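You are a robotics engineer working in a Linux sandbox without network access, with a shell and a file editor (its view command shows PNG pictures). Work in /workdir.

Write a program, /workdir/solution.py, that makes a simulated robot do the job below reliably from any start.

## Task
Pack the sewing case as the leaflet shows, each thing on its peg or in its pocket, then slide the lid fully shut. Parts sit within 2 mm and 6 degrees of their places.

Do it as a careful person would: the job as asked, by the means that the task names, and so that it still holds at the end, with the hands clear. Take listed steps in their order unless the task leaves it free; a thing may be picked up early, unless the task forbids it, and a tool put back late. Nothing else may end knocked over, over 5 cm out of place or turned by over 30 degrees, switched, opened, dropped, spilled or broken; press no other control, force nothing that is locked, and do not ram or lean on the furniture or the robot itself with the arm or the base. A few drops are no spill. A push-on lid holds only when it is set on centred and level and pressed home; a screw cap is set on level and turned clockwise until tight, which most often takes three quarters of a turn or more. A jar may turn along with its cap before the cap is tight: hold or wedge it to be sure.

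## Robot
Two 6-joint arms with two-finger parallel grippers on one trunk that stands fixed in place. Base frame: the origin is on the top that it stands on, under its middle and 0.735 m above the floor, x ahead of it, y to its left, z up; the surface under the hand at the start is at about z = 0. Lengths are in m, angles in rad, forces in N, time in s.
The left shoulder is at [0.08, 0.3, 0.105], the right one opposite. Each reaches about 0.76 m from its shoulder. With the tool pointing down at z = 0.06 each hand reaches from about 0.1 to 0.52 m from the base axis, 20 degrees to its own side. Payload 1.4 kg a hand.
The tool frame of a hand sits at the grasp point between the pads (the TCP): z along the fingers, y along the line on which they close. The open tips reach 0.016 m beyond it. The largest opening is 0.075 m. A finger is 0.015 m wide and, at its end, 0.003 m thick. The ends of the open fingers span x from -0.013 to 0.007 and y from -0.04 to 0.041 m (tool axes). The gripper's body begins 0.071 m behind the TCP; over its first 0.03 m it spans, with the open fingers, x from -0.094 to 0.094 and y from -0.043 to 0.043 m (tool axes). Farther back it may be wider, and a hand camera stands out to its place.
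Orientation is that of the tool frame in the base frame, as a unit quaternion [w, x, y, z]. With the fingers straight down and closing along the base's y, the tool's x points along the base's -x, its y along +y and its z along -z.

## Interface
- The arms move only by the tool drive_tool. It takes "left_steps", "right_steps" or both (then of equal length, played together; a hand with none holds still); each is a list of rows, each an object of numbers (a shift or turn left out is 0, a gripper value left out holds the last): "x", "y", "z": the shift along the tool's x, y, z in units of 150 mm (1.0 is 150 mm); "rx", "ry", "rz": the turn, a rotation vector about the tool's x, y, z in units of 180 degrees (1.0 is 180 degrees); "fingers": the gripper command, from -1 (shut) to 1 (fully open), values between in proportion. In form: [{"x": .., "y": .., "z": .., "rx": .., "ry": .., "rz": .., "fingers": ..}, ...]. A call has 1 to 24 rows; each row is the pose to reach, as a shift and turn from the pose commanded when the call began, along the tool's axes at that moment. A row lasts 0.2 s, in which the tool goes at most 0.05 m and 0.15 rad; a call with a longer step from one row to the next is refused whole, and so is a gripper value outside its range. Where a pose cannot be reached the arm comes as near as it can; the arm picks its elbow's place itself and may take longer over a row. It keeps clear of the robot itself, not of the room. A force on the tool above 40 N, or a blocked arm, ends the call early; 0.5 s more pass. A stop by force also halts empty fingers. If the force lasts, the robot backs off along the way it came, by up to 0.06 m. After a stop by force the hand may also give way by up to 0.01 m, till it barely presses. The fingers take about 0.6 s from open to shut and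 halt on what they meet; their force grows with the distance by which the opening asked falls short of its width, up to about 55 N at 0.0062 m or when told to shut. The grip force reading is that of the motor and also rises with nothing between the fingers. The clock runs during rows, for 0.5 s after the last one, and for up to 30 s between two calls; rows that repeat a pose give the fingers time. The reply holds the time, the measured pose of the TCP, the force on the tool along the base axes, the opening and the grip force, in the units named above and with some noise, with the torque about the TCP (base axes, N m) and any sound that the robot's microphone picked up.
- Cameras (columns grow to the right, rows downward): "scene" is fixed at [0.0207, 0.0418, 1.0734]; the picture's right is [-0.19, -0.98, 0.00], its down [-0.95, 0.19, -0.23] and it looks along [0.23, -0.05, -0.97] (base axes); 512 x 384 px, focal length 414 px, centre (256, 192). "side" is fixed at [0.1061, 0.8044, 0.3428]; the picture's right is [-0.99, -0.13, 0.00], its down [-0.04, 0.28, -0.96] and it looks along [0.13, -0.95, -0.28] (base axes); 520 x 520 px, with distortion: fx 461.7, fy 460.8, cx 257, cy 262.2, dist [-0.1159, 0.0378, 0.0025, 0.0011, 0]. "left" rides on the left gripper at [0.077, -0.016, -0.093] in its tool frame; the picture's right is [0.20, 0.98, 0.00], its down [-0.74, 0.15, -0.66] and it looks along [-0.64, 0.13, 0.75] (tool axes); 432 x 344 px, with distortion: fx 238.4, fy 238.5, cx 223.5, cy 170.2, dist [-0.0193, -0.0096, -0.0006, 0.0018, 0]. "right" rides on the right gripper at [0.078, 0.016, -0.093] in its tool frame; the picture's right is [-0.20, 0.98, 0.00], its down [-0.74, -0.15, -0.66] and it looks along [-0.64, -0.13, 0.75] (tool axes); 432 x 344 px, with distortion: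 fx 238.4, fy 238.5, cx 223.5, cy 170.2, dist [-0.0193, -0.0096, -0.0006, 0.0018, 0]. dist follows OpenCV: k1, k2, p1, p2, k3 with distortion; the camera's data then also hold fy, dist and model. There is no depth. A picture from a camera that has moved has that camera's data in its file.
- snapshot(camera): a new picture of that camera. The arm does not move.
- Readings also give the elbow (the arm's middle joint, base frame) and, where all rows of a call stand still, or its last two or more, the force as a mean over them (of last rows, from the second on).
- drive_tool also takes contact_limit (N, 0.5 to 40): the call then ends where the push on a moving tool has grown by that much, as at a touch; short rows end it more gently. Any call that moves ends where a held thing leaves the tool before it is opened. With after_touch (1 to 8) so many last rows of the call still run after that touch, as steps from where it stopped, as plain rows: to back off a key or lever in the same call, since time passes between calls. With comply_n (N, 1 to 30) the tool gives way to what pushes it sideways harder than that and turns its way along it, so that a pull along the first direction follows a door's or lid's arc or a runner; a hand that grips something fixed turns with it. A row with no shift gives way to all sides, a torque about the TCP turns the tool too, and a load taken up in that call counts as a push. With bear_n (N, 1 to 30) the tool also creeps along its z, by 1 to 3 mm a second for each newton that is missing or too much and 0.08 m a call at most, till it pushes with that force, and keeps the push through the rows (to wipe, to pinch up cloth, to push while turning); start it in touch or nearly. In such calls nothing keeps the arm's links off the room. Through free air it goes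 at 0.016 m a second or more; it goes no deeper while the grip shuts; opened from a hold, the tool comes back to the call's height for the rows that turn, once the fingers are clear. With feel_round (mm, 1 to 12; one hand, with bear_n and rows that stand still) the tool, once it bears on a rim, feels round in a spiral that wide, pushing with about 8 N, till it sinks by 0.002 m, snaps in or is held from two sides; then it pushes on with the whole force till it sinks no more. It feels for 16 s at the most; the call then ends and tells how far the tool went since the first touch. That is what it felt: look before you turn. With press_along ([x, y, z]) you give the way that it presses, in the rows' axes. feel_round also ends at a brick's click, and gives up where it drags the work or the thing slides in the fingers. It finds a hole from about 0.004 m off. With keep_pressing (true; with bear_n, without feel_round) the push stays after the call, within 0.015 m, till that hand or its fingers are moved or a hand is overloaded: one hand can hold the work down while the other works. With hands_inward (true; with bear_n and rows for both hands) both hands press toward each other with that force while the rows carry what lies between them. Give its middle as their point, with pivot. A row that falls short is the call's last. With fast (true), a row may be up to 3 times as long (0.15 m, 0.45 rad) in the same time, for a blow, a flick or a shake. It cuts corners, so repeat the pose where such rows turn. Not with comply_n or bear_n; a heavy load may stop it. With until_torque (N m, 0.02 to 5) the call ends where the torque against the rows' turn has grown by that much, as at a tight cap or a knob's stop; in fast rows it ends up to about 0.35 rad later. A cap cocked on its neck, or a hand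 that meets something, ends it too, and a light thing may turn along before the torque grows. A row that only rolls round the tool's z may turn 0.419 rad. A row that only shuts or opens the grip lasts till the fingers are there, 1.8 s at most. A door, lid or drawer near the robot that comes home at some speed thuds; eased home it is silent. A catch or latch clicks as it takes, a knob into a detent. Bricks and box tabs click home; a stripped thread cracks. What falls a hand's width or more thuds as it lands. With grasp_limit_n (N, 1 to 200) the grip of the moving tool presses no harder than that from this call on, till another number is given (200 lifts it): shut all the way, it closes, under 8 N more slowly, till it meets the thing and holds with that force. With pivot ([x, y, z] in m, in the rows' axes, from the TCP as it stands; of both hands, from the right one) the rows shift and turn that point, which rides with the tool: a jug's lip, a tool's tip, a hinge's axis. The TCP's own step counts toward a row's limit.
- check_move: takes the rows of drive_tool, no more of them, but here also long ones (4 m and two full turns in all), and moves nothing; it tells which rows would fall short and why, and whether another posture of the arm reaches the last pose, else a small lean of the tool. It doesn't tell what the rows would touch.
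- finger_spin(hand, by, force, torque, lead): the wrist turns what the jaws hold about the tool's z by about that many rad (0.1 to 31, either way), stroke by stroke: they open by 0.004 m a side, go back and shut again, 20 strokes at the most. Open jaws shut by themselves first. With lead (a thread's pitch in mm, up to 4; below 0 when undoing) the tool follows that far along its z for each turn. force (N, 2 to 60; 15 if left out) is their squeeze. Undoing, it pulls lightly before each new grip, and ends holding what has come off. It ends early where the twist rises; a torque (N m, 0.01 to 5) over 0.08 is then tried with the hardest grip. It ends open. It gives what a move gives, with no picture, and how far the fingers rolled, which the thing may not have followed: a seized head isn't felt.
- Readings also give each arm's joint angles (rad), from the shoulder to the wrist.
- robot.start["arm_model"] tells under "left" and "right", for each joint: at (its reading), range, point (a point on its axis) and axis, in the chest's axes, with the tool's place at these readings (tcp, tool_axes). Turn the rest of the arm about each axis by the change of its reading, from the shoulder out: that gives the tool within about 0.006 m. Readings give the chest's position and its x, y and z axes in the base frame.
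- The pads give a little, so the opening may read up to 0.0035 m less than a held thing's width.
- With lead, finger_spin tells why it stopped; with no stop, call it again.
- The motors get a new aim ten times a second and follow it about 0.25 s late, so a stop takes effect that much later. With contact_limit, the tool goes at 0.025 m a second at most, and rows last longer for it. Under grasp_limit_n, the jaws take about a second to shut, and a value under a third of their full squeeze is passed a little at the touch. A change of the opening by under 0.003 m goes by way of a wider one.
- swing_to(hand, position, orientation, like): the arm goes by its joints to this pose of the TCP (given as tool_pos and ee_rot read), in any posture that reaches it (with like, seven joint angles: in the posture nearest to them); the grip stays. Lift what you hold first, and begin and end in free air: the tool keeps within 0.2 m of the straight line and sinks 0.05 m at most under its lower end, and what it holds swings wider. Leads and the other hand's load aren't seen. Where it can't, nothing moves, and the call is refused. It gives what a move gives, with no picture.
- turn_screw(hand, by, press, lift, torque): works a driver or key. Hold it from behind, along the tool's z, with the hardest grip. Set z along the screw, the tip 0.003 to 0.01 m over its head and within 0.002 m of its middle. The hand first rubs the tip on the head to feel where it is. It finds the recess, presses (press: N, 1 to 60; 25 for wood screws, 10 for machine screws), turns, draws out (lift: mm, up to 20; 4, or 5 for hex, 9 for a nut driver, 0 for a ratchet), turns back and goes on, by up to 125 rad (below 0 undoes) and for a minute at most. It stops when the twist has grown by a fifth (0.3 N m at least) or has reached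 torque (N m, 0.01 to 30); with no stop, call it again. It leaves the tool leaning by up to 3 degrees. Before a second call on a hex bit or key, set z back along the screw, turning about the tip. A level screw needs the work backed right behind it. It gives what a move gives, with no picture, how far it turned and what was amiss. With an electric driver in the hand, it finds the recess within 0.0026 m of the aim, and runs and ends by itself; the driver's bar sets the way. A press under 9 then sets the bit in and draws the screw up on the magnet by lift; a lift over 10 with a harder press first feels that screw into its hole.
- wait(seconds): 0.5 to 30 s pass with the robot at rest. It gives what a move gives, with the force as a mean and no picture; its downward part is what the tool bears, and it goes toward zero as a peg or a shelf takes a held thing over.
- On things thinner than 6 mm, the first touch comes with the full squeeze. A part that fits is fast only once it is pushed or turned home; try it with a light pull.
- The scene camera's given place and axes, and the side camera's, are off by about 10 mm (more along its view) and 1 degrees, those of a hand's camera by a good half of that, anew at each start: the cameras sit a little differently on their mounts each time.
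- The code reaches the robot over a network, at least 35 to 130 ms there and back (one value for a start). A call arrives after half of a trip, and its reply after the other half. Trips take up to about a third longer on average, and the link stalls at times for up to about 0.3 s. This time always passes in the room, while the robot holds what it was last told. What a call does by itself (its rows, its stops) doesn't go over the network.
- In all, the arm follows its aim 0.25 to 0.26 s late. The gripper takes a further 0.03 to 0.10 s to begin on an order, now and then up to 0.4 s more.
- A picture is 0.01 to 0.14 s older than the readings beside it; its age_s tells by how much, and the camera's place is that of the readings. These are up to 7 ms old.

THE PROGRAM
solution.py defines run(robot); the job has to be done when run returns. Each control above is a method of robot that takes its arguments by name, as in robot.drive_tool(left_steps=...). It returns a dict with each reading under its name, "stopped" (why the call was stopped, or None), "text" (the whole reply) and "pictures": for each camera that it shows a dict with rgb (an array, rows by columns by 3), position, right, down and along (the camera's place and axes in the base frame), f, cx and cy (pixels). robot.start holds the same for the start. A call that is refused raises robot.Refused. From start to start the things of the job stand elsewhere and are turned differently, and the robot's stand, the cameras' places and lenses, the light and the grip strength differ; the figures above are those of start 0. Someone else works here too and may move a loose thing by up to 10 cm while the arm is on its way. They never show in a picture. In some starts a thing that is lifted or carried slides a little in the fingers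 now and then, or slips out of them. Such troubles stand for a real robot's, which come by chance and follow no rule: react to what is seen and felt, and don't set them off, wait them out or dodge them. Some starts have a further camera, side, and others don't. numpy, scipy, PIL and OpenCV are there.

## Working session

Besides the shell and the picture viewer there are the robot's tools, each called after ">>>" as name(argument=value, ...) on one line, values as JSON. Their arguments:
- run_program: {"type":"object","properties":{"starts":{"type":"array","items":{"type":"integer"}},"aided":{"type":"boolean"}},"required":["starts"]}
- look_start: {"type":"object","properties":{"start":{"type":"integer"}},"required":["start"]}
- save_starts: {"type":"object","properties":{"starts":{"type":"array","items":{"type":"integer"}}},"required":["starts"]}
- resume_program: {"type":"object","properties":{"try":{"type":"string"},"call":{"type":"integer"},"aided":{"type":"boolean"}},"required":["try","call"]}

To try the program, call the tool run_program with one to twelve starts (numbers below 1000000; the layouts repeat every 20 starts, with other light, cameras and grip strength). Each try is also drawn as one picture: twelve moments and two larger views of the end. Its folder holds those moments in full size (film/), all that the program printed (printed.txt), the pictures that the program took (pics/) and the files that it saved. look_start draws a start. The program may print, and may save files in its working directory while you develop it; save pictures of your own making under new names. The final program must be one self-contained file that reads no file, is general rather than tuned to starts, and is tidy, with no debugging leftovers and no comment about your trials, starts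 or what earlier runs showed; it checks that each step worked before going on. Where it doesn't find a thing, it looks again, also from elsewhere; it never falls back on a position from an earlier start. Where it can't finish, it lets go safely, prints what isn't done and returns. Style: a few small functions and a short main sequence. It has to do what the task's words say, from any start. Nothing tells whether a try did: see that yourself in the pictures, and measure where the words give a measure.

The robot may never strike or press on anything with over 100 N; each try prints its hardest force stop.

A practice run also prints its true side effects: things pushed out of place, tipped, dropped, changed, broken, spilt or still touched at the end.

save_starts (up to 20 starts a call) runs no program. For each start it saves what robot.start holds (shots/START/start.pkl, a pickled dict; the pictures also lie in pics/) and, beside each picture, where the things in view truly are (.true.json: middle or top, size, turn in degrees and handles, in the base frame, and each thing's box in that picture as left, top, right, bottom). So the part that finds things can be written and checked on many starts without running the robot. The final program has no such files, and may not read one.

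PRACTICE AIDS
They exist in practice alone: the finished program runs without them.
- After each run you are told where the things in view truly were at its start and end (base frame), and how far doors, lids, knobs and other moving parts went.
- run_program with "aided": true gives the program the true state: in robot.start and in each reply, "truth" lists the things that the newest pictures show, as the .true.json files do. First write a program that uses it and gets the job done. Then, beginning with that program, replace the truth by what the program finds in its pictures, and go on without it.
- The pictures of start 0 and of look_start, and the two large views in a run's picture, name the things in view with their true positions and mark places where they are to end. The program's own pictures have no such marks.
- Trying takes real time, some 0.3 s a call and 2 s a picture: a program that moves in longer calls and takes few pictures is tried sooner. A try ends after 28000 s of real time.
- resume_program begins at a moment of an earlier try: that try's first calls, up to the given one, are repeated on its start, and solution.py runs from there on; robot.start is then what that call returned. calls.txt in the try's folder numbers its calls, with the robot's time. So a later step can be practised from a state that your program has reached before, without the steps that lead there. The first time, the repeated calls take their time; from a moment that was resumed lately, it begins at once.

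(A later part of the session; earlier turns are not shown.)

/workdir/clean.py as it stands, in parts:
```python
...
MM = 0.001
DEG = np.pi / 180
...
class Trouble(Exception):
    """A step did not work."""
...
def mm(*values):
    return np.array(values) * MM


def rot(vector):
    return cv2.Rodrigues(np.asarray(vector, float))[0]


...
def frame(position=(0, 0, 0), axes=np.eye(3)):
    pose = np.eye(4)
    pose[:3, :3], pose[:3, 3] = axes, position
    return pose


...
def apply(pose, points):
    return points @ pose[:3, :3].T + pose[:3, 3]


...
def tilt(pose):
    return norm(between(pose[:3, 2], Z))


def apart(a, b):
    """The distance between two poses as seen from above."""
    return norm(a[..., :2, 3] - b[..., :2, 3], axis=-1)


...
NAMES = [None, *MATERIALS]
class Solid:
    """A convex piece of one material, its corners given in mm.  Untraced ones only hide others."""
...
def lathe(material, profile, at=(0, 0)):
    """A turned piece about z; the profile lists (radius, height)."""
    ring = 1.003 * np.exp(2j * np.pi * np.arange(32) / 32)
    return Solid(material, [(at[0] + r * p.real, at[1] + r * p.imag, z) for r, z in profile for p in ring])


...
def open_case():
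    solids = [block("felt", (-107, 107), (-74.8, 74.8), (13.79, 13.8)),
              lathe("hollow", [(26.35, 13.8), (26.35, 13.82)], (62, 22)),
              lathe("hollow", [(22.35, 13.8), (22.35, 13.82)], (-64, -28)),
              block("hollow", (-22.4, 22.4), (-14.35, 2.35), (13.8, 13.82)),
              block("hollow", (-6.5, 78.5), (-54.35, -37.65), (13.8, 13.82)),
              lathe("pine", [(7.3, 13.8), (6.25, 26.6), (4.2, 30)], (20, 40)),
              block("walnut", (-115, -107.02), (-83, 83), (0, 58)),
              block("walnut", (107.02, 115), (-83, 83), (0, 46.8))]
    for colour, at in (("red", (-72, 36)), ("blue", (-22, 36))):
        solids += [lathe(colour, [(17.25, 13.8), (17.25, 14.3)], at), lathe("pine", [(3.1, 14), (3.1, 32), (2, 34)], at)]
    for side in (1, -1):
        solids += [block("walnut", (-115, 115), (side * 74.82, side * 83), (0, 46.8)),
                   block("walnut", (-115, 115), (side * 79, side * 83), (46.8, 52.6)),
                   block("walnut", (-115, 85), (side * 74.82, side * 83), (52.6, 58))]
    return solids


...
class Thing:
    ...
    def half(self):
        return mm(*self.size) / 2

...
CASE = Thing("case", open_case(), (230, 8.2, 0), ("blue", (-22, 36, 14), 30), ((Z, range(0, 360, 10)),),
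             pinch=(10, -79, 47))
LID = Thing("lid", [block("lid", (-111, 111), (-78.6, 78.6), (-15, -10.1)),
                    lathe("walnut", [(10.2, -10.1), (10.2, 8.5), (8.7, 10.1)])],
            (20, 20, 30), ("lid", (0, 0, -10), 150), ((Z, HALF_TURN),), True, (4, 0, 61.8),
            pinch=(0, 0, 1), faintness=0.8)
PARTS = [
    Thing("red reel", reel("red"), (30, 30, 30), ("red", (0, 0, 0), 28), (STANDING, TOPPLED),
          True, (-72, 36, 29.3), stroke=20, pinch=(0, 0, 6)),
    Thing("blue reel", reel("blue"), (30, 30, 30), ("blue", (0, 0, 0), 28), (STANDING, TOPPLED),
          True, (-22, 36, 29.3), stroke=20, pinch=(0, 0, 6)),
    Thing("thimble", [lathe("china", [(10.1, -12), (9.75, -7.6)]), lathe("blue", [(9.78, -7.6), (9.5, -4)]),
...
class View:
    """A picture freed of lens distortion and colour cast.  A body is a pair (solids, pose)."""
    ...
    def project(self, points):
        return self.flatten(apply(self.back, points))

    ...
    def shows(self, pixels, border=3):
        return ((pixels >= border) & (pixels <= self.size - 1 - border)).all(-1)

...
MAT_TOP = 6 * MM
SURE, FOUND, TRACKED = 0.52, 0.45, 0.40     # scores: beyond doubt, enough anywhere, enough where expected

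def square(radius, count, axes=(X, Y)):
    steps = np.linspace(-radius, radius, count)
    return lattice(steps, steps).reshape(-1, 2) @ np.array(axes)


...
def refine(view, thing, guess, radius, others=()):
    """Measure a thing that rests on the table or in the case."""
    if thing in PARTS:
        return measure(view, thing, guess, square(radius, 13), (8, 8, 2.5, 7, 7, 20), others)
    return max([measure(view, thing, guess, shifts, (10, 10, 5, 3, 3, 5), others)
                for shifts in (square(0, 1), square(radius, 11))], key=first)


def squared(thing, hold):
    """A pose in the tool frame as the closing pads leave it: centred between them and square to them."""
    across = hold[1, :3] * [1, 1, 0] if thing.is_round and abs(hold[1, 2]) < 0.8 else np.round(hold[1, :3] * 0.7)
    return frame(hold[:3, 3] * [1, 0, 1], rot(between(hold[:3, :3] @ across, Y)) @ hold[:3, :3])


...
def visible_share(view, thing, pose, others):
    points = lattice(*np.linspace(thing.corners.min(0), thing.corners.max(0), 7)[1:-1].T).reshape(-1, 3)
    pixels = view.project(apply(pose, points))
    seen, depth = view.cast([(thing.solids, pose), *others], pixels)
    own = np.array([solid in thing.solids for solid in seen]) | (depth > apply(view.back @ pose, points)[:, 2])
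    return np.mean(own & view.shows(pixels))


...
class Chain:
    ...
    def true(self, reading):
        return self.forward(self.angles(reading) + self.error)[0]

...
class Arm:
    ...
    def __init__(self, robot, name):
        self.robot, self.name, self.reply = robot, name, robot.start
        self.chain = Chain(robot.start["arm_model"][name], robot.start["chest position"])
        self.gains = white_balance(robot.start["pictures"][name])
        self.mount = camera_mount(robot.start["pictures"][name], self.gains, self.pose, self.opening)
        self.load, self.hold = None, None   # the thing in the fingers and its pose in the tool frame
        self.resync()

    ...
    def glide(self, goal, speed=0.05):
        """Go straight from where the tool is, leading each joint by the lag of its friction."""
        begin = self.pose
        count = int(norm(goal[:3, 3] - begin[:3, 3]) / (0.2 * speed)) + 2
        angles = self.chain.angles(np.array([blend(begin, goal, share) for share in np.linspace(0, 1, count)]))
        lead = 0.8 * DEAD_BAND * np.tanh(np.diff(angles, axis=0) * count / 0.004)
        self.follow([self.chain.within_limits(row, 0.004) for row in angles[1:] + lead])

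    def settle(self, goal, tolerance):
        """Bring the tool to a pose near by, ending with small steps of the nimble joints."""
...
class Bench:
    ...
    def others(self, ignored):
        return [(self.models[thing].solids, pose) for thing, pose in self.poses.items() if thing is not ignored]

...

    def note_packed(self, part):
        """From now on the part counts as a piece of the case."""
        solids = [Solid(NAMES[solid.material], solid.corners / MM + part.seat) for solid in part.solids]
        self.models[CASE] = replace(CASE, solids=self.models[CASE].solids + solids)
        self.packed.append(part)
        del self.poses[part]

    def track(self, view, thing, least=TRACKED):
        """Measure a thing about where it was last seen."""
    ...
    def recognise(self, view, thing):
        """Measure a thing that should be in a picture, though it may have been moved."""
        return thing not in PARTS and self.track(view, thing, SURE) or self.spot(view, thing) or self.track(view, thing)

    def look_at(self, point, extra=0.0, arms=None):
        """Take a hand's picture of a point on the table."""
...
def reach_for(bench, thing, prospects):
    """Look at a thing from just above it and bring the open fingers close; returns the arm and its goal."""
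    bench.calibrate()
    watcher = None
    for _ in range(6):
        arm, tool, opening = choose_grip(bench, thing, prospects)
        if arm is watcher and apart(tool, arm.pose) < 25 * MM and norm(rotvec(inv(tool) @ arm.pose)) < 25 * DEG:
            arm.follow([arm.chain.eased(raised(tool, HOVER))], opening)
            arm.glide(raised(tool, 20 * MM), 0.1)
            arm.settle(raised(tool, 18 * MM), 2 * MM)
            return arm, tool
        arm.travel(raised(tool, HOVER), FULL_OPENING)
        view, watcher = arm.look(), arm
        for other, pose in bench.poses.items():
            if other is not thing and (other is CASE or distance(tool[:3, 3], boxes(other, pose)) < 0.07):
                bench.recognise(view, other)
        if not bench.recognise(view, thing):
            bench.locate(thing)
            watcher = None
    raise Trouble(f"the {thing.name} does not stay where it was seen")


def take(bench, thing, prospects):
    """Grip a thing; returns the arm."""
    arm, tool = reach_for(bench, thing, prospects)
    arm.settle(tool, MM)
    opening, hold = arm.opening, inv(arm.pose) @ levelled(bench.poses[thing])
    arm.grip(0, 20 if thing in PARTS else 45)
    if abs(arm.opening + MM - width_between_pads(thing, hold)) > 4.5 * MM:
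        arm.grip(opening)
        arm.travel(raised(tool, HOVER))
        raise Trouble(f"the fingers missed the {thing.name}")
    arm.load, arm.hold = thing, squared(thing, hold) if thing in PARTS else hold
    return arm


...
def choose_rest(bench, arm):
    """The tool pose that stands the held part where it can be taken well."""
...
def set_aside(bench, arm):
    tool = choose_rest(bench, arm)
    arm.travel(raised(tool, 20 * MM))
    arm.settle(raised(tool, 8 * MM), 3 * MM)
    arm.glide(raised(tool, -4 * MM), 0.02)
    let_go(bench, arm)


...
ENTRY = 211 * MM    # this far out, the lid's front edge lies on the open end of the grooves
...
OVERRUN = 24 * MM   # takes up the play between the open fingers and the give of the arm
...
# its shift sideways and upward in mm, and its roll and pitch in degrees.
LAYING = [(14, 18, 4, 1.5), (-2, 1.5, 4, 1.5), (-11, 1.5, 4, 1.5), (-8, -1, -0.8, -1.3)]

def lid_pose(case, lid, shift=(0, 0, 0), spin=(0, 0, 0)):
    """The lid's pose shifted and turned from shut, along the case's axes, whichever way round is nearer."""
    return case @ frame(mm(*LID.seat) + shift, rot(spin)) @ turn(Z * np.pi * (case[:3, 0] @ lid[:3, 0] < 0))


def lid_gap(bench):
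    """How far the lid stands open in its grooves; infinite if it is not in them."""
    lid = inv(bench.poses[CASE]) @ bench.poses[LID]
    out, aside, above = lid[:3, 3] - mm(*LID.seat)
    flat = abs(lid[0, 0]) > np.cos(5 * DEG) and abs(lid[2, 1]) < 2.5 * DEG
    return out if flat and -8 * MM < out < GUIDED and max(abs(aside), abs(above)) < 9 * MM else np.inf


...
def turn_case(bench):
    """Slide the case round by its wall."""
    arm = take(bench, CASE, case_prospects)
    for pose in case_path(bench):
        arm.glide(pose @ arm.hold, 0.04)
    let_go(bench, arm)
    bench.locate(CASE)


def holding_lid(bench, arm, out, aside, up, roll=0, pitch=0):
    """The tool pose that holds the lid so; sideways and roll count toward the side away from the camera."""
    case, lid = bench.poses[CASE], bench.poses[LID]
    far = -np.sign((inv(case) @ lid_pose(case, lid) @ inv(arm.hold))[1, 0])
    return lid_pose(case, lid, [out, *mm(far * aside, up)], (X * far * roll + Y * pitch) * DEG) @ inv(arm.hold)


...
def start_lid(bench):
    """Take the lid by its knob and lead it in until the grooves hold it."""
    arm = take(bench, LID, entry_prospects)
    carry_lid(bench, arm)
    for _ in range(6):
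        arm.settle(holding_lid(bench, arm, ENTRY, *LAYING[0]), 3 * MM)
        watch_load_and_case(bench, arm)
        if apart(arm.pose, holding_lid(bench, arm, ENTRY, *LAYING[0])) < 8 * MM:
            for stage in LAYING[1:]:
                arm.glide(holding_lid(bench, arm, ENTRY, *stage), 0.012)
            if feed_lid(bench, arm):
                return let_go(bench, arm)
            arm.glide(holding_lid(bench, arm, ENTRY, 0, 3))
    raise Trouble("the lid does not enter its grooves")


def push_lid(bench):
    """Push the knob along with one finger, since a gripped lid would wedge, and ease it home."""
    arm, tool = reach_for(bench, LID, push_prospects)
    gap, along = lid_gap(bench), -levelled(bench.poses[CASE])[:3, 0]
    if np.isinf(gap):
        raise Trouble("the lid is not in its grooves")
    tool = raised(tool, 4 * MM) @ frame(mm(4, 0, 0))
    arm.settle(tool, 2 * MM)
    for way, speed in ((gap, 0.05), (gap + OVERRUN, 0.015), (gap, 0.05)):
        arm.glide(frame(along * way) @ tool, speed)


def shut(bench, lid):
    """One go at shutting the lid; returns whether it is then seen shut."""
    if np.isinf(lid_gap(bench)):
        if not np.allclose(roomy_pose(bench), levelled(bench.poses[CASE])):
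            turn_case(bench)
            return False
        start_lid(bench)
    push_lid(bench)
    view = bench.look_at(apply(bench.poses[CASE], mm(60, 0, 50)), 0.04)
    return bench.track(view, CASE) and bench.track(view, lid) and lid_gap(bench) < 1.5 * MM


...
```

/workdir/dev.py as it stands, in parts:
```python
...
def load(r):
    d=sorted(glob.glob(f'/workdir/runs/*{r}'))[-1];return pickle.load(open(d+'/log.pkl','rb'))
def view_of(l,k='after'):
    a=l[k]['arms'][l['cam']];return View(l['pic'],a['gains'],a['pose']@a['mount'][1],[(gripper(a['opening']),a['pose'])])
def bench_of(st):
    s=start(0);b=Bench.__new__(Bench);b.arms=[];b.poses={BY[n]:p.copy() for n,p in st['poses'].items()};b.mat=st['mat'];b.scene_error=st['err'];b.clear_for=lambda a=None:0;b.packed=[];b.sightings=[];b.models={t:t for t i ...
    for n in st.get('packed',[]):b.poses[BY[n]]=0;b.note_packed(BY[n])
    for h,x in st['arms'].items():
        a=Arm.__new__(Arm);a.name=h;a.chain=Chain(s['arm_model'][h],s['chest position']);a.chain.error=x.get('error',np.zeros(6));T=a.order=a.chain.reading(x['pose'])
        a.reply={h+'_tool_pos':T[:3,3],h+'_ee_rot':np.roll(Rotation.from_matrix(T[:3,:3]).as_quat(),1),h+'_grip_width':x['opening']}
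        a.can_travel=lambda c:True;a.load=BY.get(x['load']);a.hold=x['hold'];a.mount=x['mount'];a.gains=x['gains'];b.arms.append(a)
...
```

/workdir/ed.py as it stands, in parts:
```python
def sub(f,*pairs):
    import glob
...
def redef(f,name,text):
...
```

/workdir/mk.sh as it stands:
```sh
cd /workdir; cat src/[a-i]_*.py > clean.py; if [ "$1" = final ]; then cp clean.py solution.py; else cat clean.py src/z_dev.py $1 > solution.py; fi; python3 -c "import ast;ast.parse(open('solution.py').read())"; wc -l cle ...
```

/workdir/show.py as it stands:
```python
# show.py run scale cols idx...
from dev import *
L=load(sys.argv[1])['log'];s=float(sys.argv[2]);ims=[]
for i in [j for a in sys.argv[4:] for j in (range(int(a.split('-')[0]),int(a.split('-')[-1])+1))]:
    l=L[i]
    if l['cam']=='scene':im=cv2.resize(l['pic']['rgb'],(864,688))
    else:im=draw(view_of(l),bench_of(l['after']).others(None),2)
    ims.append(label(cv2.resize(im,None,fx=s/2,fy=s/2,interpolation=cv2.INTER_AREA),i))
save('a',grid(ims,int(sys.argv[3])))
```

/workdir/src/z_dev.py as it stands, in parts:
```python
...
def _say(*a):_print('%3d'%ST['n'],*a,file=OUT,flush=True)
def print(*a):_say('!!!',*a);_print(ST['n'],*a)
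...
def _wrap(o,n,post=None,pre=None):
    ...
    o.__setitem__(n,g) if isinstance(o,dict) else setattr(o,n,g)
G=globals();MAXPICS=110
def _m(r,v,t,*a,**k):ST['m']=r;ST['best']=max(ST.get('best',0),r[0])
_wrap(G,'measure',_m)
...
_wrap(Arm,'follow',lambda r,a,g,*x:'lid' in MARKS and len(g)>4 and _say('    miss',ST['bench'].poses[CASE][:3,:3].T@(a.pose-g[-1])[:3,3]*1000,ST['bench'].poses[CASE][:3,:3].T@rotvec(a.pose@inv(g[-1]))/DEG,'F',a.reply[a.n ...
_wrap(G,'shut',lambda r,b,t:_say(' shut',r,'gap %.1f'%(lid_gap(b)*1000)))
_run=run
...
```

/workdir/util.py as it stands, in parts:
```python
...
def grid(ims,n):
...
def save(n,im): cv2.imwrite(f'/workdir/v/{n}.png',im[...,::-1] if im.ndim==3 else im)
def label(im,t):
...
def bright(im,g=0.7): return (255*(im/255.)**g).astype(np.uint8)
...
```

```bash
cd /workdir && python3 - <<'E'
from ed import *
sub('i_','LAYING = [(14, 18, 4, 1.5), (-2, 1.5, 4, 1.5), (-11, 1.5, 4, 1.5), (-8, -1, -0.8, -1.3)]','LAYING = [(14, 19, 4, 1.5), (-2, 2.5, 4, 1.5), (-11, 2, 4, 1.5), (-8, -1, -0.8, -1.3)]',
'''    for _ in range(6):
        arm.settle(holding''','''    for higher in (0, 0, 2, -2, 3.5, 0):
        arm.settle(holding''',
'''            for stage in LAYING[1:]:
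                arm.glide(holding_lid(bench, arm, ENTRY, *stage), 0.012)''','''            for aside, up, roll, pitch in LAYING[1:]:
                arm.glide(holding_lid(bench, arm, ENTRY, aside, up + higher, roll, pitch), 0.012)''',
'max(abs(aside), abs(above)) < 9 * MM','abs(aside) < 15 * MM and abs(above) < 8 * MM',
'''    for way, speed in ((gap, 0.05), (gap + OVERRUN, 0.015), (gap, 0.05)):
        arm.glide(frame(along * way) @ tool, speed)
''','''    arm.glide(frame(along * gap) @ tool)
    arm.glide(frame(along * (gap + OVERRUN)) @ tool, 0.015)
    play = arm.opening / 2 - LID.half[0]
    bench.poses[LID] = frame(along * min(gap, along @ (arm.pose - tool)[:3, 3] - play)) @ bench.poses[LID]
    arm.glide(frame(-along * play) @ arm.pose)


def is_shut(bench):
    """Fit the case and the shut lid as one, then let each find its own place along the grooves."""
    view = bench.look_at(apply(bench.poses[CASE], mm(30, 0, 40)), 0.07)
    case = refine(view, bench.case_with(LID), bench.poses[CASE], 20 * MM)[1]
    bodies = {CASE: case, LID: lid_pose(case, case)}
    scores, poses = zip(*[measure(view, thing, bodies[thing], square(0, 1), (4, 0.3, 0.3, 0.2, 0.2, 0.2),
                                  [(other.solids, bodies[other])], case[:3, :3])
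                          for thing, other in ((CASE, LID), (LID, CASE))])
    return min(scores) > FOUND and apart(lid_pose(*poses), poses[1]) < 1.5 * MM
''',
'''    view = bench.look_at(apply(bench.poses[CASE], mm(60, 0, 50)), 0.04)
    return bench.track(view, CASE) and bench.track(view, lid) and lid_gap(bench) < 1.5 * MM''','''    if not is_shut(bench):
        raise Trouble("the lid is not seen shut")
    return True''','def shut(bench, lid):','def shut(bench, _):')
sub('g_','''    def note_packed(self, part):
        """From now on the part counts as a piece of the case."""
        solids = [Solid(NAMES[solid.material], solid.corners / MM + part.seat) for solid in part.solids]
        self.models[CASE] = replace(CASE, solids=self.models[CASE].solids + solids)
''','''    def case_with(self, thing):
        """The case's model with one more thing in its place."""
        solids = [Solid(NAMES[solid.material], solid.corners / MM + thing.seat) for solid in thing.solids]
        return replace(CASE, solids=self.models[CASE].solids + solids)

    def note_packed(self, part):
        self.models[CASE] = self.case_with(part)
''')
sub('b_','''        solids += [lathe(colour, [(17.25, 13.8), (17.25, 14.3)], at), lathe("pine", [(3.1, 14), (3.1, 32), (2, 34)], at)]''','''        solids += [lathe(colour, [(17.25, 13.8), (17.25, 14.3)], at),
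                   lathe("pine", [(3.1, 14), (3.1, 32), (2, 34)], at)]''')
sub('z_',"ST['m']=r;","ST['m0']=ST.get('m');ST['m']=r;","_wrap(G,'shut',lambda r,b,t:_say(' shut',r,'gap %.1f'%(lid_gap(b)*1000)))","_wrap(G,'is_shut',lambda r,b:_say(' is_shut',r,'%.2f %.2f'%(ST['m0'][0],ST['m'][0]),(inv(ST['m0'][1])@ST['m'][1])[:3,3]*1000-LID.seat,'felt gap %.1f'%(lid_gap(b)*1000)))","MAXPICS=110","MAXPICS=130")
E
sh mk.sh; cat > t.py <<'E'
from dev import *
L=load('014_start20')['log'];M=measure
def measure(*a,**k):
    r=M(*a,**k);S.append(r);return r
import dev;dev.measure=measure
for i in (5,9,10,16,20,22,24):
    l=L[i];b=bench_of(l['before']);b.look_at=lambda *a:view_of(l);S=[]
    print(i,is_shut(b),'%.2f %.2f'%(S[-2][0],S[-1][0]),((inv(S[-2][1])@S[-1][1])[:3,3]*1000-LID.seat).round(1))
E
python3 t.py
```

```text
1528 clean.py
5 False 0.51 0.27 [-0.5  0.  -0. ]
9 False 0.56 0.29 [ 0.1  0.1 -0.1]
10 False 0.60 0.22 [ 2.8 -0.   0. ]
16 True 0.66 0.68 [-0.3  0.   0. ]
20 True 0.67 0.68 [-0.3  0.   0.1]
22 True 0.67 0.68 [-0.3 -0.   0. ]
24 True 0.62 0.66 [ 0.4 -0.   0.2]
```

>>> run_program(starts=[10,8,19,9], aided=true)

```text
start 10: the program ran to its end; ended at 658 s after 415 calls; force stops 0; side effects: none; picture: runs/021_start10/film.png
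truly, at the start (base frame, m): wooden sewing case middle [0.39, -0.015, 0.035], turned 0.0 degrees; red cotton reel middle [0.345, 0.291, 0.021], turned -156.0 degrees; blue cotton reel middle [0.2, -0.048, 0.021], turned -91.0 degrees; china thimble middle [0.345, 0.111, 0.018], turned 79.0 degrees; tomato pincushion middle [0.212, 0.185, 0.023], turned 128.0 degrees; round pocket tape middle [0.251, -0.237, 0.017], turned 61.0 degrees; beeswax block middle [0.122, 0.039, 0.014], turned -118.0 degrees; green needle case middle [0.25, 0.03, 0.014], turned 159.0 degrees; sliding lid middle [0.398, -0.298, 0.019], turned 105.0 degrees; sewing case project board middle [0.355, -0.01, 0.003], turned -90.0 degrees; sewing case leaflet middle [0.637, -0.059, 0.133], turned -88.0 degrees
truly, at the end (base frame, m): wooden sewing case middle [0.501, 0.158, 0.034], turned -81.0 degrees; red cotton reel middle [0.525, 0.234, 0.033], turned 120.0 degrees; blue cotton reel middle [0.533, 0.185, 0.033], turned 144.0 degrees; china thimble middle [0.544, 0.144, 0.03], turned -48.0 degrees; tomato pincushion middle [0.532, 0.1, 0.027], turned -14.0 degrees; round pocket tape middle [0.463, 0.216, 0.023], turned -6.0 degrees; beeswax block middle [0.495, 0.156, 0.025], turned -81.0 degrees; green needle case middle [0.461, 0.114, 0.022], turned 180.0 degrees; sliding lid middle [0.398, -0.298, 0.019], turned 105.0 degrees; sewing case project board middle [0.355, -0.01, 0.003], turned -90.0 degrees
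265 Trying again: the left arm stopped: out of reach
286 Trying again: the left arm stopped: out of reach
414 Stopped because the lid would not go into its place. Not in place: lid.

start 8: the program ran to its end; ended at 180 s after 100 calls; force stops 0; side effects: none; picture: runs/021_start8/film.png
truly, at the start (base frame, m): wooden sewing case middle [0.371, 0.05, 0.035], turned -90.0 degrees; red cotton reel middle [0.242, 0.344, 0.021], turned -106.0 degrees; blue cotton reel middle [0.228, -0.051, 0.021], turned -176.0 degrees; china thimble middle [0.471, 0.395, 0.009], turned 179.0 degrees; tomato pincushion middle [0.331, 0.386, 0.02], turned -5.0 degrees; round pocket tape middle [0.137, -0.135, 0.011], turned -83.0 degrees; beeswax block middle [0.444, 0.322, 0.02], turned 81.0 degrees; green needle case middle [0.236, 0.06, 0.014], turned -178.0 degrees; sliding lid middle [0.388, -0.305, 0.019], turned -105.0 degrees; sewing case project board middle [0.341, 0.02, 0.003], turned -90.0 degrees; sewing case leaflet middle [0.635, 0.004, 0.133], turned -88.0 degrees
truly, at the end (base frame, m): wooden sewing case middle [0.371, 0.05, 0.035], turned -90.0 degrees; red cotton reel middle [0.242, 0.344, 0.021], turned -106.0 degrees; blue cotton reel middle [0.228, -0.051, 0.021], turned -176.0 degrees; china thimble middle [0.471, 0.395, 0.009], turned 179.0 degrees; tomato pincushion middle [0.331, 0.386, 0.02], turned -5.0 degrees; round pocket tape middle [0.137, -0.135, 0.011], turned -83.0 degrees; beeswax block middle [0.444, 0.322, 0.02], turned 81.0 degrees; green needle case middle [0.236, 0.06, 0.014], turned -178.0 degrees; sliding lid middle [0.388, -0.305, 0.019], turned -105.0 degrees; sewing case project board middle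 [0.341, 0.02, 0.003], turned -90.0 degrees
98 Stopped because the thimble is nowhere to be seen. Not in place: red reel, blue reel, thimble, tape, pincushion, wax, needle case, lid.

start 19: the program ran to its end; ended at 428 s after 274 calls; force stops 0; side effects: sc lid is still touched; picture: runs/021_start19/film.png
truly, at the start (base frame, m): wooden sewing case middle [0.355, -0.032, 0.035], turned -89.0 degrees; red cotton reel middle [0.18, 0.125, 0.021], turned -121.0 degrees; blue cotton reel middle [0.239, -0.115, 0.021], turned 16.0 degrees; china thimble middle [0.212, 0.174, 0.018], turned -177.0 degrees; tomato pincushion middle [0.486, 0.202, 0.022], turned -34.0 degrees; round pocket tape middle [0.197, -0.262, 0.017], turned 114.0 degrees; beeswax block middle [0.399, 0.312, 0.008], turned 20.0 degrees; green needle case middle [0.22, -0.025, 0.014], turned -179.0 degrees; sliding lid middle [0.379, -0.327, 0.019], turned 89.0 degrees; sewing case leaflet middle [0.625, -0.146, 0.133], turned -90.0 degrees; sewing case project board middle [0.326, -0.063, 0.003], turned -89.0 degrees
truly, at the end (base frame, m): wooden sewing case middle [0.355, -0.032, 0.035], turned -89.0 degrees; red cotton reel middle [0.39, 0.041, 0.035], turned -152.0 degrees; blue cotton reel middle [0.391, -0.009, 0.035], turned 13.0 degrees; china thimble middle [0.396, -0.051, 0.032], turned 115.0 degrees; tomato pincushion middle [0.379, -0.094, 0.029], turned -107.0 degrees; round pocket tape middle [0.326, 0.031, 0.023], turned 84.0 degrees; beeswax block middle [0.35, -0.033, 0.026], turned -88.0 degrees; green needle case middle [0.311, -0.069, 0.022], turned 1.0 degrees; sliding lid middle [0.374, -0.247, 0.083], turned 91.0 degrees; sewing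 case project board middle [0.326, -0.063, 0.003], turned -89.0 degrees; sewing case leaflet middle [0.625, -0.146, 0.133], turned -90.0 degrees
274 Trying again: the lid does not enter its grooves
274 aces(bench, part)
                   ~~~~~~~~~~~~~~^^^^^^^^^^^^^
  File "solution.py", line 1209, in resting_places
    strain = 10 * np.exp(-arm.chain.margin(poses).clip(-0.2) / 0.04)
                          ~~~~~~~~~~~~~~~~^^^^^^^
  File "solution.py", line 663, in margin
    angles = self.angles(poses)
  File "solution.py", line 653, in angles
    return self.zero + self.signs * self.posture(poses) - self.error
                                    ~~~~~~~~~~~~^^^^^^^
  File "solution.py", line 640, in posture
    x, y, z = np.moveaxis(poses[..., :3, :3], -1, 0)
                          ~~~~~^^^^^^^^^^^^^
IndexError: too many indices for array: array is 1-dimensional, but 2 were indexed

start 9: the program ran to its end; ended at 436 s after 273 calls; force stops 0; side effects: none; picture: runs/021_start9/film.png
truly, at the start (base frame, m): wooden sewing case middle [0.335, 0.02, 0.035], turned -90.0 degrees; red cotton reel middle [0.404, 0.18, 0.021], turned 96.0 degrees; blue cotton reel middle [0.135, -0.2, 0.019], turned 61.0 degrees; china thimble middle [0.201, -0.047, 0.018], turned -151.0 degrees; tomato pincushion middle [0.157, 0.18, 0.023], turned -99.0 degrees; round pocket tape middle [0.152, -0.273, 0.017], turned -19.0 degrees; beeswax block middle [0.228, 0.225, 0.02], turned -43.0 degrees; green needle case middle [0.2, 0.03, 0.014], turned -177.0 degrees; sliding lid middle [0.365, -0.238, 0.019], turned -90.0 degrees; sewing case leaflet middle [0.597, -0.086, 0.133], turned -90.0 degrees; sewing case project board middle [0.305,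 -0.01, 0.003], turned -90.0 degrees
truly, at the end (base frame, m): wooden sewing case middle [0.335, 0.02, 0.035], turned -90.0 degrees; red cotton reel middle [0.371, 0.092, 0.035], turned -53.0 degrees; blue cotton reel middle [0.371, 0.042, 0.035], turned 107.0 degrees; china thimble middle [0.375, 0.001, 0.032], turned 114.0 degrees; tomato pincushion middle [0.357, -0.041, 0.029], turned 172.0 degrees; round pocket tape middle [0.307, 0.084, 0.023], turned -63.0 degrees; beeswax block middle [0.329, 0.02, 0.026], turned -90.0 degrees; green needle case middle [0.289, -0.016, 0.022], turned -162.0 degrees; sliding lid middle [0.335, 0.016, 0.066], turned -90.0 degrees; sewing case project board middle [0.305, -0.01, 0.003], turned -90.0 degrees
```

```bash
cd /workdir && sed -n '/===== lid/,$p' runs/021_start19/trace.txt | cut -c1-120 | head -50; echo; sed -n '/===== lid/,$p' runs/021_start10/trace.txt | cut -c1-140 | head -60
```

```text
241 ===== lid cpu 61
241 cal [ 1.6 -0.1  0.3 -3.6 -0.6  1.2] [-3.2  0.9 -0.2  3.1 -1.  -0.5] [361.7 -42.1   7.1] h-90 t0.4
243  grip right [ 371.  -337.9   31.6] h-139 t20.0 open 36
245 pic 40 right
245   track case False 0.42 [361.7 -42.1   7.1] h-90 t0.4
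245   spot case False 0.42 [361.7 -42.1   7.1] h-90 t0.4
245   track case True 0.42 [352.1 -42.1   1.6] h-90 t0.7
245   track lid True 0.61 [ 364.9 -343.    20.3] h86 t0.5
246  grip right [ 362.6 -345.    29.7] h-139 t20.0 open 36
249    settle 1 [0.8 0.1 0.3]
250  took lid w 20.9 [ 1.   0.4 10. ] axis [-19.9   0. ]
253 pic 41 right
253   held 0.46 [ 1.7 -0.3  9. ] axis [-20.1   0.2]
253   track case False 0.52 [352.1 -42.1   1.6] h-90 t0.7
253   track case True 0.52 [361.  -35.6   0.3] h-90 t2.0
253    LID [219.1 -17.3  26.4] [ 0.3 -0.9 -0.2] gap inf
256 pic 42 right
256   held 0.47 [ 1.7 -0.2  9. ] axis [-20.1   0.2]
256   track case False 0.48 [361.  -35.6   0.3] h-90 t2.0
256   track case True 0.48 [360.3 -40.2   2.2] h-90 t2.3
256    LID [206.6  12.1  16.4] [ 3.6  0.9 -0.7] gap inf
257     miss [-1.4  5.   2.3] [ 0.3 -0.  -0.3] F [2.2, 0.6, 0.5]
258     miss [-1.7  6.9  2.6] [ 1.   0.5 -0.3] F [3.0, 0.7, 0.9]
260 pic 43 right
260   held 0.51 [ 1.7 -0.2  9.1] axis [-13.4  -0.1]
260   track case False 0.45 [360.3 -40.2   2.2] h-90 t2.3
260   spot case True 0.46 [355.7 -45.1   2.7] h-91 t2.5
260    LID [206.7   3.1  -2.2] [4.9 4.7 1.9] gap inf
264 pic 44 right
264   held 0.51 [ 1.9 -0.3  9. ] axis [-11.   -0.1]
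264   track case False 0.44 [355.7 -45.1   2.7] h-91 t2.5
264   spot case False 0.44 [355.7 -45.1   2.7] h-91 t2.5
264   track case True 0.44 [359.8 -41.7   1.5] h-90 t3.2
264    LID [214.6   2.   21. ] [ 5.8  2.  -0.6] gap inf
267 pic 45 right
267   held 0.50 [ 1.9 -0.3  9. ] axis [-11.   -0.1]
267   track case False 0.46 [359.8 -41.7   1.5] h-90 t3.2
267   spot case False 0.45 [359.8 -41.7   1.5] h-90 t3.2
267   track case True 0.46 [357.1 -44.5   4.6] h-91 t0.5
267    LID [210.2  25.8   8.5] [0.6 2.9 1.6] gap inf
269 pic 46 right
269   held 0.51 [ 1.9 -0.3  8.9] axis [-11.1  -0.1]
269   track case False 0.44 [357.1 -44.5   4.6] h-91 t0.5
269   spot case False 0.43 [357.1 -44.5   4.6] h-91 t0.5
269   track case True 0.44 [358.4 -41.2   1.7] h-90 t3.4
269    LID [214.   -0.7  25.7] [ 6.5  0.2 -2. ] gap inf
272 pic 47 right
272   held 0.50 [ 1.9 -0.3  8.9] axis [-11.   -0.1]
272   track case False 0.44 [358.4 -41.2   1.7] h-90 t3.4
272   spot case False 0.44 [358.4 -41.2   1.7] h-90 t3.4

225 ===== lid cpu 58
225 cal [ 1.  -0.5  0.8 -1.9 -1.4 -1.2] [-1.6  1.  -0.8  3.   0.2 -0.8] [386.3 -22.1   6.4] h-1 t0.1
227  grip left [ 390.  -101.2   61.2] h179 t30.0 open 24
229 pic 36 left
229   track case False 0.48 [386.3 -22.1   6.4] h-1 t0.1
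229   spot case True 0.48 [387.9 -23.5   8.3] h-1 t0.2
230  grip left [ 392.3 -102.5   63.1] h179 t30.0 open 24
241    settle 7 [-0.2 -0.2 -0.5]
242  took case w 8.0 [31.2 79.6 44.2] axis [-29.7  -0.4]
243     miss [-37.2 -73.8  79.4] [-14.    2.7   1. ] F [-8.4, -10.5, 16.1]
244     miss [-20.7 -58.   93.2] [-19.1   2.   13.5] F [-7.4, -3.5, 24.1]
248 locate case
251 pic 37 left
251   track case False 0.13 [497.7  -2.1  53. ] h-59 t31.8
251   spot case True 0.63 [439.6  26.8  19.4] h-20 t7.3
251 cal [ 1.  -0.4  0.7 -1.8 -1.4 -1.2] [-1.6  1.  -0.8  2.9  0.2 -0.9] [439.6  26.8  19. ] h-20 t7.2
252  grip left [413.6 -48.1  75.1] h160 t17.2 open 24
254 pic 38 left
254   track case True 0.54 [438.6  24.1  20.9] h-21 t7.3
255  grip left [412.  -50.3  77.3] h159 t17.3 open 24
259    settle 2 [ 0.6 -0.4 -1.7]
260  took case w 8.0 [18.7 79.2 51.4] axis [-10.5  -0.1]
261     miss [ 19.5 -22.6  -0.6] [-3.9 -5.6 -1.3] F [1.0, -5.5, 0.7]
265 !!! Trying again: the left arm stopped: out of reach
265 locate case
268 pic 39 left
268   track case False 0.09 [483.8  98.2  19.7] h-56 t10.3
268   spot case True 0.63 [431.8 121.5   3.6] h-21 t1.0
268 locate lid
272 pic 40 right
272   spot lid True 0.68 [ 389.8 -306.5   21.2] h103 t0.9
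272 cal [ 1.   0.   0.2 -1.6 -1.4 -1.4] [-1.7  1.  -0.8  2.9  0.2 -0.9] [433.1 121.2   3.8] h-21 t1.0
274  grip left [412.8  44.3  59.6] h159 t10.0 open 24
276 pic 41 left
276   track case True 0.56 [432.6 119.2   6. ] h-21 t1.1
277  grip left [412.   42.5  61.8] h159 t10.0 open 24
280    settle 1 [ 0.4  0.1 -1.9]
281  took case w 8.0 [17.7 78.7 51.7] axis [-9.8  0. ]
282     miss [ 25.6 -25.7   4.5] [-3.4 -7.5 -3. ] F [-2.7, -5.8, 1.3]
284     miss [-16.5  21.8  -0.2] [3.1 3.9 5.3] F [2.4, 3.3, 0.4]
286 !!! Trying again: the left arm stopped: out of reach
286 locate case
289 pic 42 left
289   track case False 0.28 [509.4 162.7  12.7] h-86 t24.0
289   spot case True 0.59 [510.4 149.1   1.5] h-84 t1.6
289 locate lid
293 pic 43 right
293   spot lid True 0.66 [ 390.3 -307.4   21.7] h103 t0.8
293 cal [ 0.9  0.1 -0.1 -1.6 -1.5 -1.7] [-1.8  1.3 -1.3  3.1  0.2 -0.9] [511.9 149.5   1.9] h-84 t1.4
295  grip left [434.3 131.5  57.9] h96 t90.0 open 24
297 pic 44 left
297   track case True 0.63 [512.5 148.7   4.3] h-84 t1.6
298  grip left [434.8 131.   60.3] h96 t90.0 open 24
301    settle 1 [ 0.4 -0.3  0.4]
302  took case w 8.0 [10.4 78.4 56.5] axis [-0.1  0.2]
308 locate case
311 pic 45 left
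311   track case True 0.57 [512.4 150.2   1.5] h-84 t1.3
311 cal [ 0.8  0.2 -0.2 -1.6 -1.5 -1.9] [-1.9  1.3 -1.3  3.1  0.2 -0.8] [513.3 149.9   2. ] h-84 t1.2
312  grip left [435.6 132.2  58. ] h96 t90.0 open 24
```

```bash
cd /workdir && python3 - <<'E'
from ed import *
sub('i_','arm.glide(pose @ arm.hold, 0.04)','arm.glide(pose @ inv(arm.hold), 0.04)')
E
python3 show.py 021_start19 1.5 2 42 43 44 45;  sed -n '/===== lid/,$p' runs/021_start9/trace.txt | grep -E "LID|True|shut|grip|END" | cut -c1-120
```

```text
233  grip right [ 363.3 -239.4   29.7] h-133 t20.0 open 36
235   track case True 0.45 [337.   30.9   1.2] h-90 t0.2
235   track lid True 0.69 [ 368.8 -231.4   17.9] h90 t0.6
236  grip right [ 366.7 -233.6   27.3] h-135 t20.0 open 36
243   track case True 0.54 [336.9  28.4   1.9] h-90 t1.0
243    LID [212.6  -7.8  18.3] [-1.3  0.5  0.4] gap inf
246   track case True 0.49 [337.2  26.7   3.1] h-90 t0.7
246    LID [209.7   9.3  16.8] [ 3.1  1.1 -0.4] gap inf
250   spot case True 0.47 [336.2  26.3   2.1] h-89 t1.1
250    LID [211.8  -2.8   1.4] [ 0.6 -0.7 -1. ] gap inf
252   spot case True 0.45 [336.9  27.3   3.1] h-90 t0.8
252    LID [193.1   0.3  -1.5] [0.3 1.1 0.6] gap inf
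254   track case True 0.48 [336.6  26.5   3. ] h-89 t1.0
254    LID [176.8  -0.3  -0.4] [0.4 0.4 0.5] gap 176.8
256   track case True 0.48 [336.7  26.5   3.2] h-90 t1.1
256    LID [162.8   0.4  -0.7] [0.5 0.5 0.8] gap 162.8
260  grip right [ 337.6 -139.5   76.1] h-179 t10.0 open 36
262   track case True 0.50 [339.8  25.5   4.6] h-90 t1.0
262   track lid True 0.68 [ 341.7 -140.7   66.5] h92 t0.7
263  grip right [ 340.1 -140.7   76.4] h-178 t10.0 open 36
272  is_shut True 0.62 0.63 [ 0.2 -0.1  0.1] felt gap 0.0
273 END pics 46 cpu 71
```

View /workdir/v/a.png

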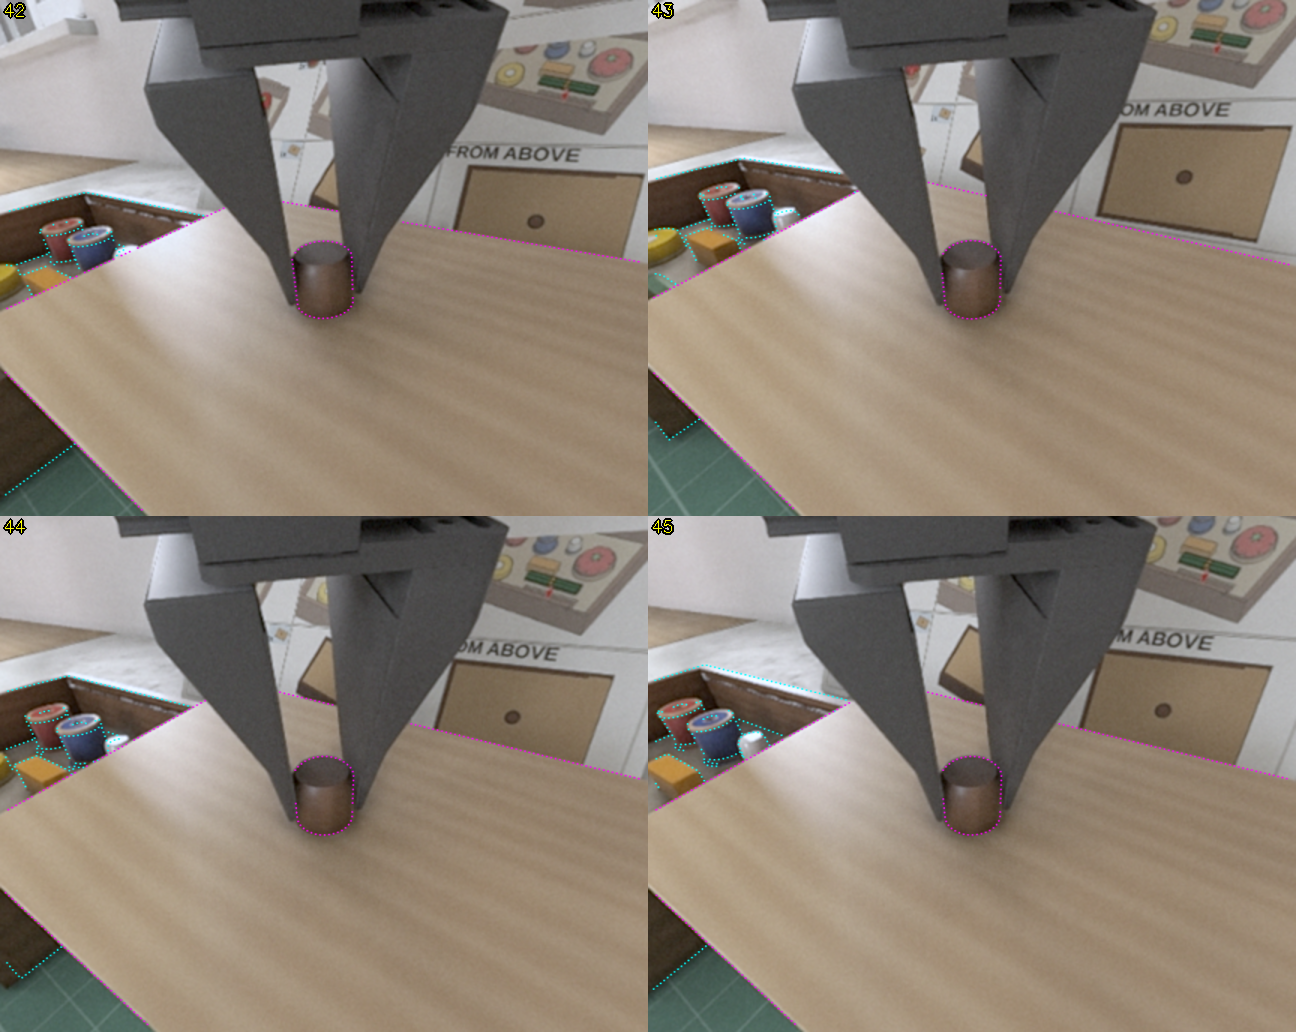

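```bash
cd /workdir && cat > lb.py <<'E'
from dev import *
np.set_printoptions(precision=1,suppress=True,linewidth=200)
S=[(10,10,5,3,3,5),(10,10,2,.5,.5,1),(10,10,1,.25,.25,.5),(10,10,1,.12,.12,.3),(10,10,3,.03,.03,.3)]
for r in sys.argv[1:]:
  L=load(r)['log'];R=[];ref=None
  for i,l in enumerate(L):
    if 'reach_for' in l['why'] and len(l['before']['packed'])==7 and ref is None:ref=l['before']['poses']['case']
    if l['cam']=='scene' or l['after']['arms'][l['cam']]['load']!='lid':continue
    t=l['truth'];c=t['wooden sewing case'];d=t['sliding lid']
    tr=rot(Z*c['yaw']*DEG).T@(np.array(d['centre'])-c['centre'])*1000+[0,0,29]
    b=bench_of(l['after']);v=view_of(l);row=[]
    for s in S:
        sc,T=measure(v,b.models[CASE],ref,square(0,1),s,b.others(CASE))
        row.append([*(apply(inv(T)@b.poses[LID],mm(0,0,-2.4))*1000-tr),tilt(T)/DEG,sc*100])
    R.append(row)
    if len(R)>9:break
  R=np.array(R);print(r,len(R))
  for k,s in enumerate(S):print('  ',k,R[:,k].mean(0),R[:,k].std(0)[:3],'min %.0f'%R[:,k,4].min())
E
python3 lb.py 014_start20 019_start20 021_start9 021_start19
```

```text
014_start20 4
   0 [ 2.5  1.  -1.9  1.3 49. ] [1.1 1.7 0.6] min 45
   1 [-0.1 -0.6 -0.3  0.7 44.7] [2.  1.  0.6] min 42
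   2 [-8.   3.  -1.7  0.1 35.3] [3.  2.8 1.2] min 30
   3 [-8.2  3.7 -1.2  0.2 34.4] [3.  2.4 1.2] min 29
   4 [ 1.9 -1.3  4.4  0.2 43.1] [2.  0.8 1.3] min 39
019_start20 10
   0 [ 1.9 -0.7 -1.7  1.2 49.7] [0.9 0.6 0.7] min 47
   1 [ 1.7 -0.4 -1.2  1.  44.4] [0.4 0.6 0.5] min 42
   2 [-3.9  1.1 -1.6  0.3 26.8] [8.6 3.  1.6] min 20
   3 [-0.8 -3.  -2.9  0.2 22.8] [13.   6.   2.3] min 16
   4 [ 2.8 -0.8  4.2  0.2 38.3] [2.8 1.  1.3] min 33
021_start9 5
   0 [ 2.2  0.2 -1.4  1.  47.6] [0.6 1.1 0.4] min 45
   1 [ 2.3  0.3 -1.1  0.8 45.9] [0.4 0.9 0.4] min 44
   2 [ 0.1  0.9 -1.1  0.5 38.9] [2.4 0.9 0.6] min 36
   3 [-1.7  1.  -0.3  0.1 37.4] [2.1 1.2 0.5] min 32
   4 [ 4.2 -0.4  2.4  0.  43.3] [2.  0.7 1.1] min 40
021_start19 8
   0 [  6.2 -10.7   5.5   2.   45.3] [3.2 5.2 3.6] min 42
   1 [ 2.8 -3.2 -0.1  0.6 42.5] [0.6 0.7 0.3] min 41
   2 [ 0.5 -3.9  0.2  0.4 38.6] [2.2 0.8 0.4] min 36
   3 [ 0.1 -4.9  0.9  0.3 37.2] [1.4 1.  0.5] min 35
   4 [ 8.4 -7.9  4.6  0.4 38.6] [7.4 2.1 3.4] min 35
```

```bash
cd /workdir && python3 - <<'E'
from ed import *
redef('g_','note','''
    def shows_case(self, view):
        return visible_share(view, CASE, self.poses[CASE], self.others(CASE)) > 0.35

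    def note(self, thing, pose, view):
        self.poses[thing] = pose
        if thing is CASE and self.shows_case(view):
            arm = self.busy[0]
            self.sightings.append((arm.chain, arm.reading, inv(arm.pose) @ pose))

    def glimpse(self, view):
        """Measure the case where little of it shows, keeping close to how it stood when last seen well."""
        chain, reading, seen = self.sightings[-1]
        score, pose = measure(view, self.models[CASE], chain.true(reading) @ seen, square(0, 1),
                              (10, 10, 2, 0.5, 0.5, 1), self.others(CASE))
        if score > GLIMPSED:
            self.poses[CASE] = pose
        return score > GLIMPSED
''')
sub('g_','''        return thing not in PARTS and self.track(''','''        if thing is CASE and self.sightings and not self.shows_case(view) and self.glimpse(view):
            return True
        return thing not in PARTS and self.track(''')
sub('d_','SURE, FOUND, TRACKED = 0.52, 0.45, 0.40     # scores: beyond doubt, enough anywhere, enough where expected',
'''# Scores: beyond doubt, enough anywhere, enough where expected, and enough where expected and mostly hidden.
SURE, FOUND, TRACKED, GLIMPSED = 0.52, 0.45, 0.40, 0.35''')
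sub('e_','''        self.load, self.hold = None, None   # the thing in the fingers and its pose in the tool frame''',
'''        self.load = self.hold = self.source = None  # the thing held, its pose in the tool frame, and where it lay''')
sub('h_','''    arm.load, arm.hold = thing, squared(thing, hold) if thing in PARTS else hold''','''    arm.load, arm.hold, arm.source = thing, squared(thing, hold) if thing in PARTS else hold, bench.poses[thing]''',
'''    tool = choose_rest(bench, arm)
''','''    tool = arm.source @ inv(arm.hold) if arm.load is LID else choose_rest(bench, arm)
''')
E
cut -c1-120 runs/021_start8/trace.txt | grep -v "track case\|spot case" | head -70;  python3 - <<'E'
from dev import *
L=load('021_start8')['log']
for i,l in enumerate(L):
    if l['cam']!='scene':
        v=view_of(l);p=mm(471,395,9);u=v.project(p)
        if v.shows(u):print(i,u.round(),round(norm(p-v.pose[:3,3]),3))
E
```

```text
  5 pic 0 scene
  5 locate case
  8 pic 1 left
  8 locate case
 12 pic 2 right
 12 cal [-0.1  1.9 -1.1  3.1  1.4 -0.5] [ 0.5 -0.7  0.7 -0.2  0.3 -1.9] [366.5  49.    6.2] h-89 t0.1
 12 locate lid
 15 pic 3 right
 15   spot lid True 0.67 [ 384.8 -306.7   18.9] h76 t0.9
 15   spot thimble False 0.40 -
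 15 locate tape
 18 pic 4 right
 18   spot tape True 0.71 [ 136.4 -140.6   10. ] h-1 t2.3
 18   spot thimble False 0.47 -
 18   spot blue reel False 0.45 -
 18 locate blue reel
 21 pic 5 right
 21   spot needle case True 0.46 [225.3  56.3  11.2] h92 t1.6
 21   spot pincushion False 0.32 -
 21   spot blue reel True 0.62 [226.4 -55.6  20.3] h-4 t0.8
 21   spot red reel False 0.32 -
 21 locate wax
 25 pic 6 left
 25   spot wax True 0.79 [436.4 328.1  16.3] h83 t2.6
 25   spot pincushion False 0.62 -
 25   spot thimble False 0.36 -
 25   spot red reel False 0.37 -
 25 locate red reel
 28 pic 7 left
 28   spot pincushion True 0.66 [321.1 395.2  19.2] h-0 t6.9
 28   spot thimble False 0.37 -
 28   spot red reel False 0.75 -
 31 pic 8 left
 31   spot red reel True 0.62 [233.3 351.4  20.4] h-4 t2.6
 31 locate thimble
 34 pic 9 left
 45 pic 10 left
 49 pic 11 right
 53 pic 12 left
 53   spot thimble False 0.35 -
 56 pic 13 left
 59 pic 14 left
 59   spot thimble False 0.41 -
 62 pic 15 left
 67 pic 16 right
 71 pic 17 left
 71   spot thimble False 0.30 -
 74 pic 18 left
 77 pic 19 left
 81 pic 20 right
 84 pic 21 right
 88 pic 22 left
 88   spot thimble False 0.37 -
 92 pic 23 left
 92   spot thimble False 0.35 -
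 95 pic 24 left
 95   spot thimble False 0.33 -
 98 pic 25 left
 98   spot thimble False 0.46 -
 98 !!! Stopped because the thimble is nowhere to be seen. Not in place: red reel, blue reel, thimble, tape, pincushion,
100 END pics 26 cpu 49
2 [287. 202.] 0.611
4 [254. 277.] 0.786
5 [272. 303.] 0.648
6 [281. 140.] 0.271
7 [156. 198.] 0.322
8 [221. 240.] 0.401
12 [106. 219.] 0.376
13 [410. 216.] 0.42
17 [186. 133.] 0.256
```

```bash
cd /workdir && python3 - <<'E'
from dev import *
L=load('021_start8')['log'];ims=[]
for i in (0,6,17):
    im=bright(L[i]['pic']['rgb']);ims.append(label(cv2.resize(np.ascontiguousarray(im[::-1,::-1] if i else im),(648,516)),i))
c=[]
for i in (6,17,7):
    v=view_of(L[i]);u=v.project(mm(463,402,9));c.append(cv2.resize(cv2.getRectSubPix(bright(v.rgb),(54,43),tuple(u))[::-1,::-1],(324,258),interpolation=cv2.INTER_CUBIC))
v=View(L[0]['pic'],L[0]['after']['gains']);u=v.project(mm(471,395,9));c.append(cv2.resize(cv2.getRectSubPix(bright(v.rgb),(54,43),tuple(u)),(324,258),interpolation=cv2.INTER_CUBIC))
save('a',grid(ims+[grid(c,2)],2))
E
```

```text
/workdir/util.py:42: RuntimeWarning: invalid value encountered in power
  def bright(im,g=0.7): return (255*(im/255.)**g).astype(np.uint8)
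/workdir/util.py:42: RuntimeWarning: invalid value encountered in cast
  def bright(im,g=0.7): return (255*(im/255.)**g).astype(np.uint8)
```

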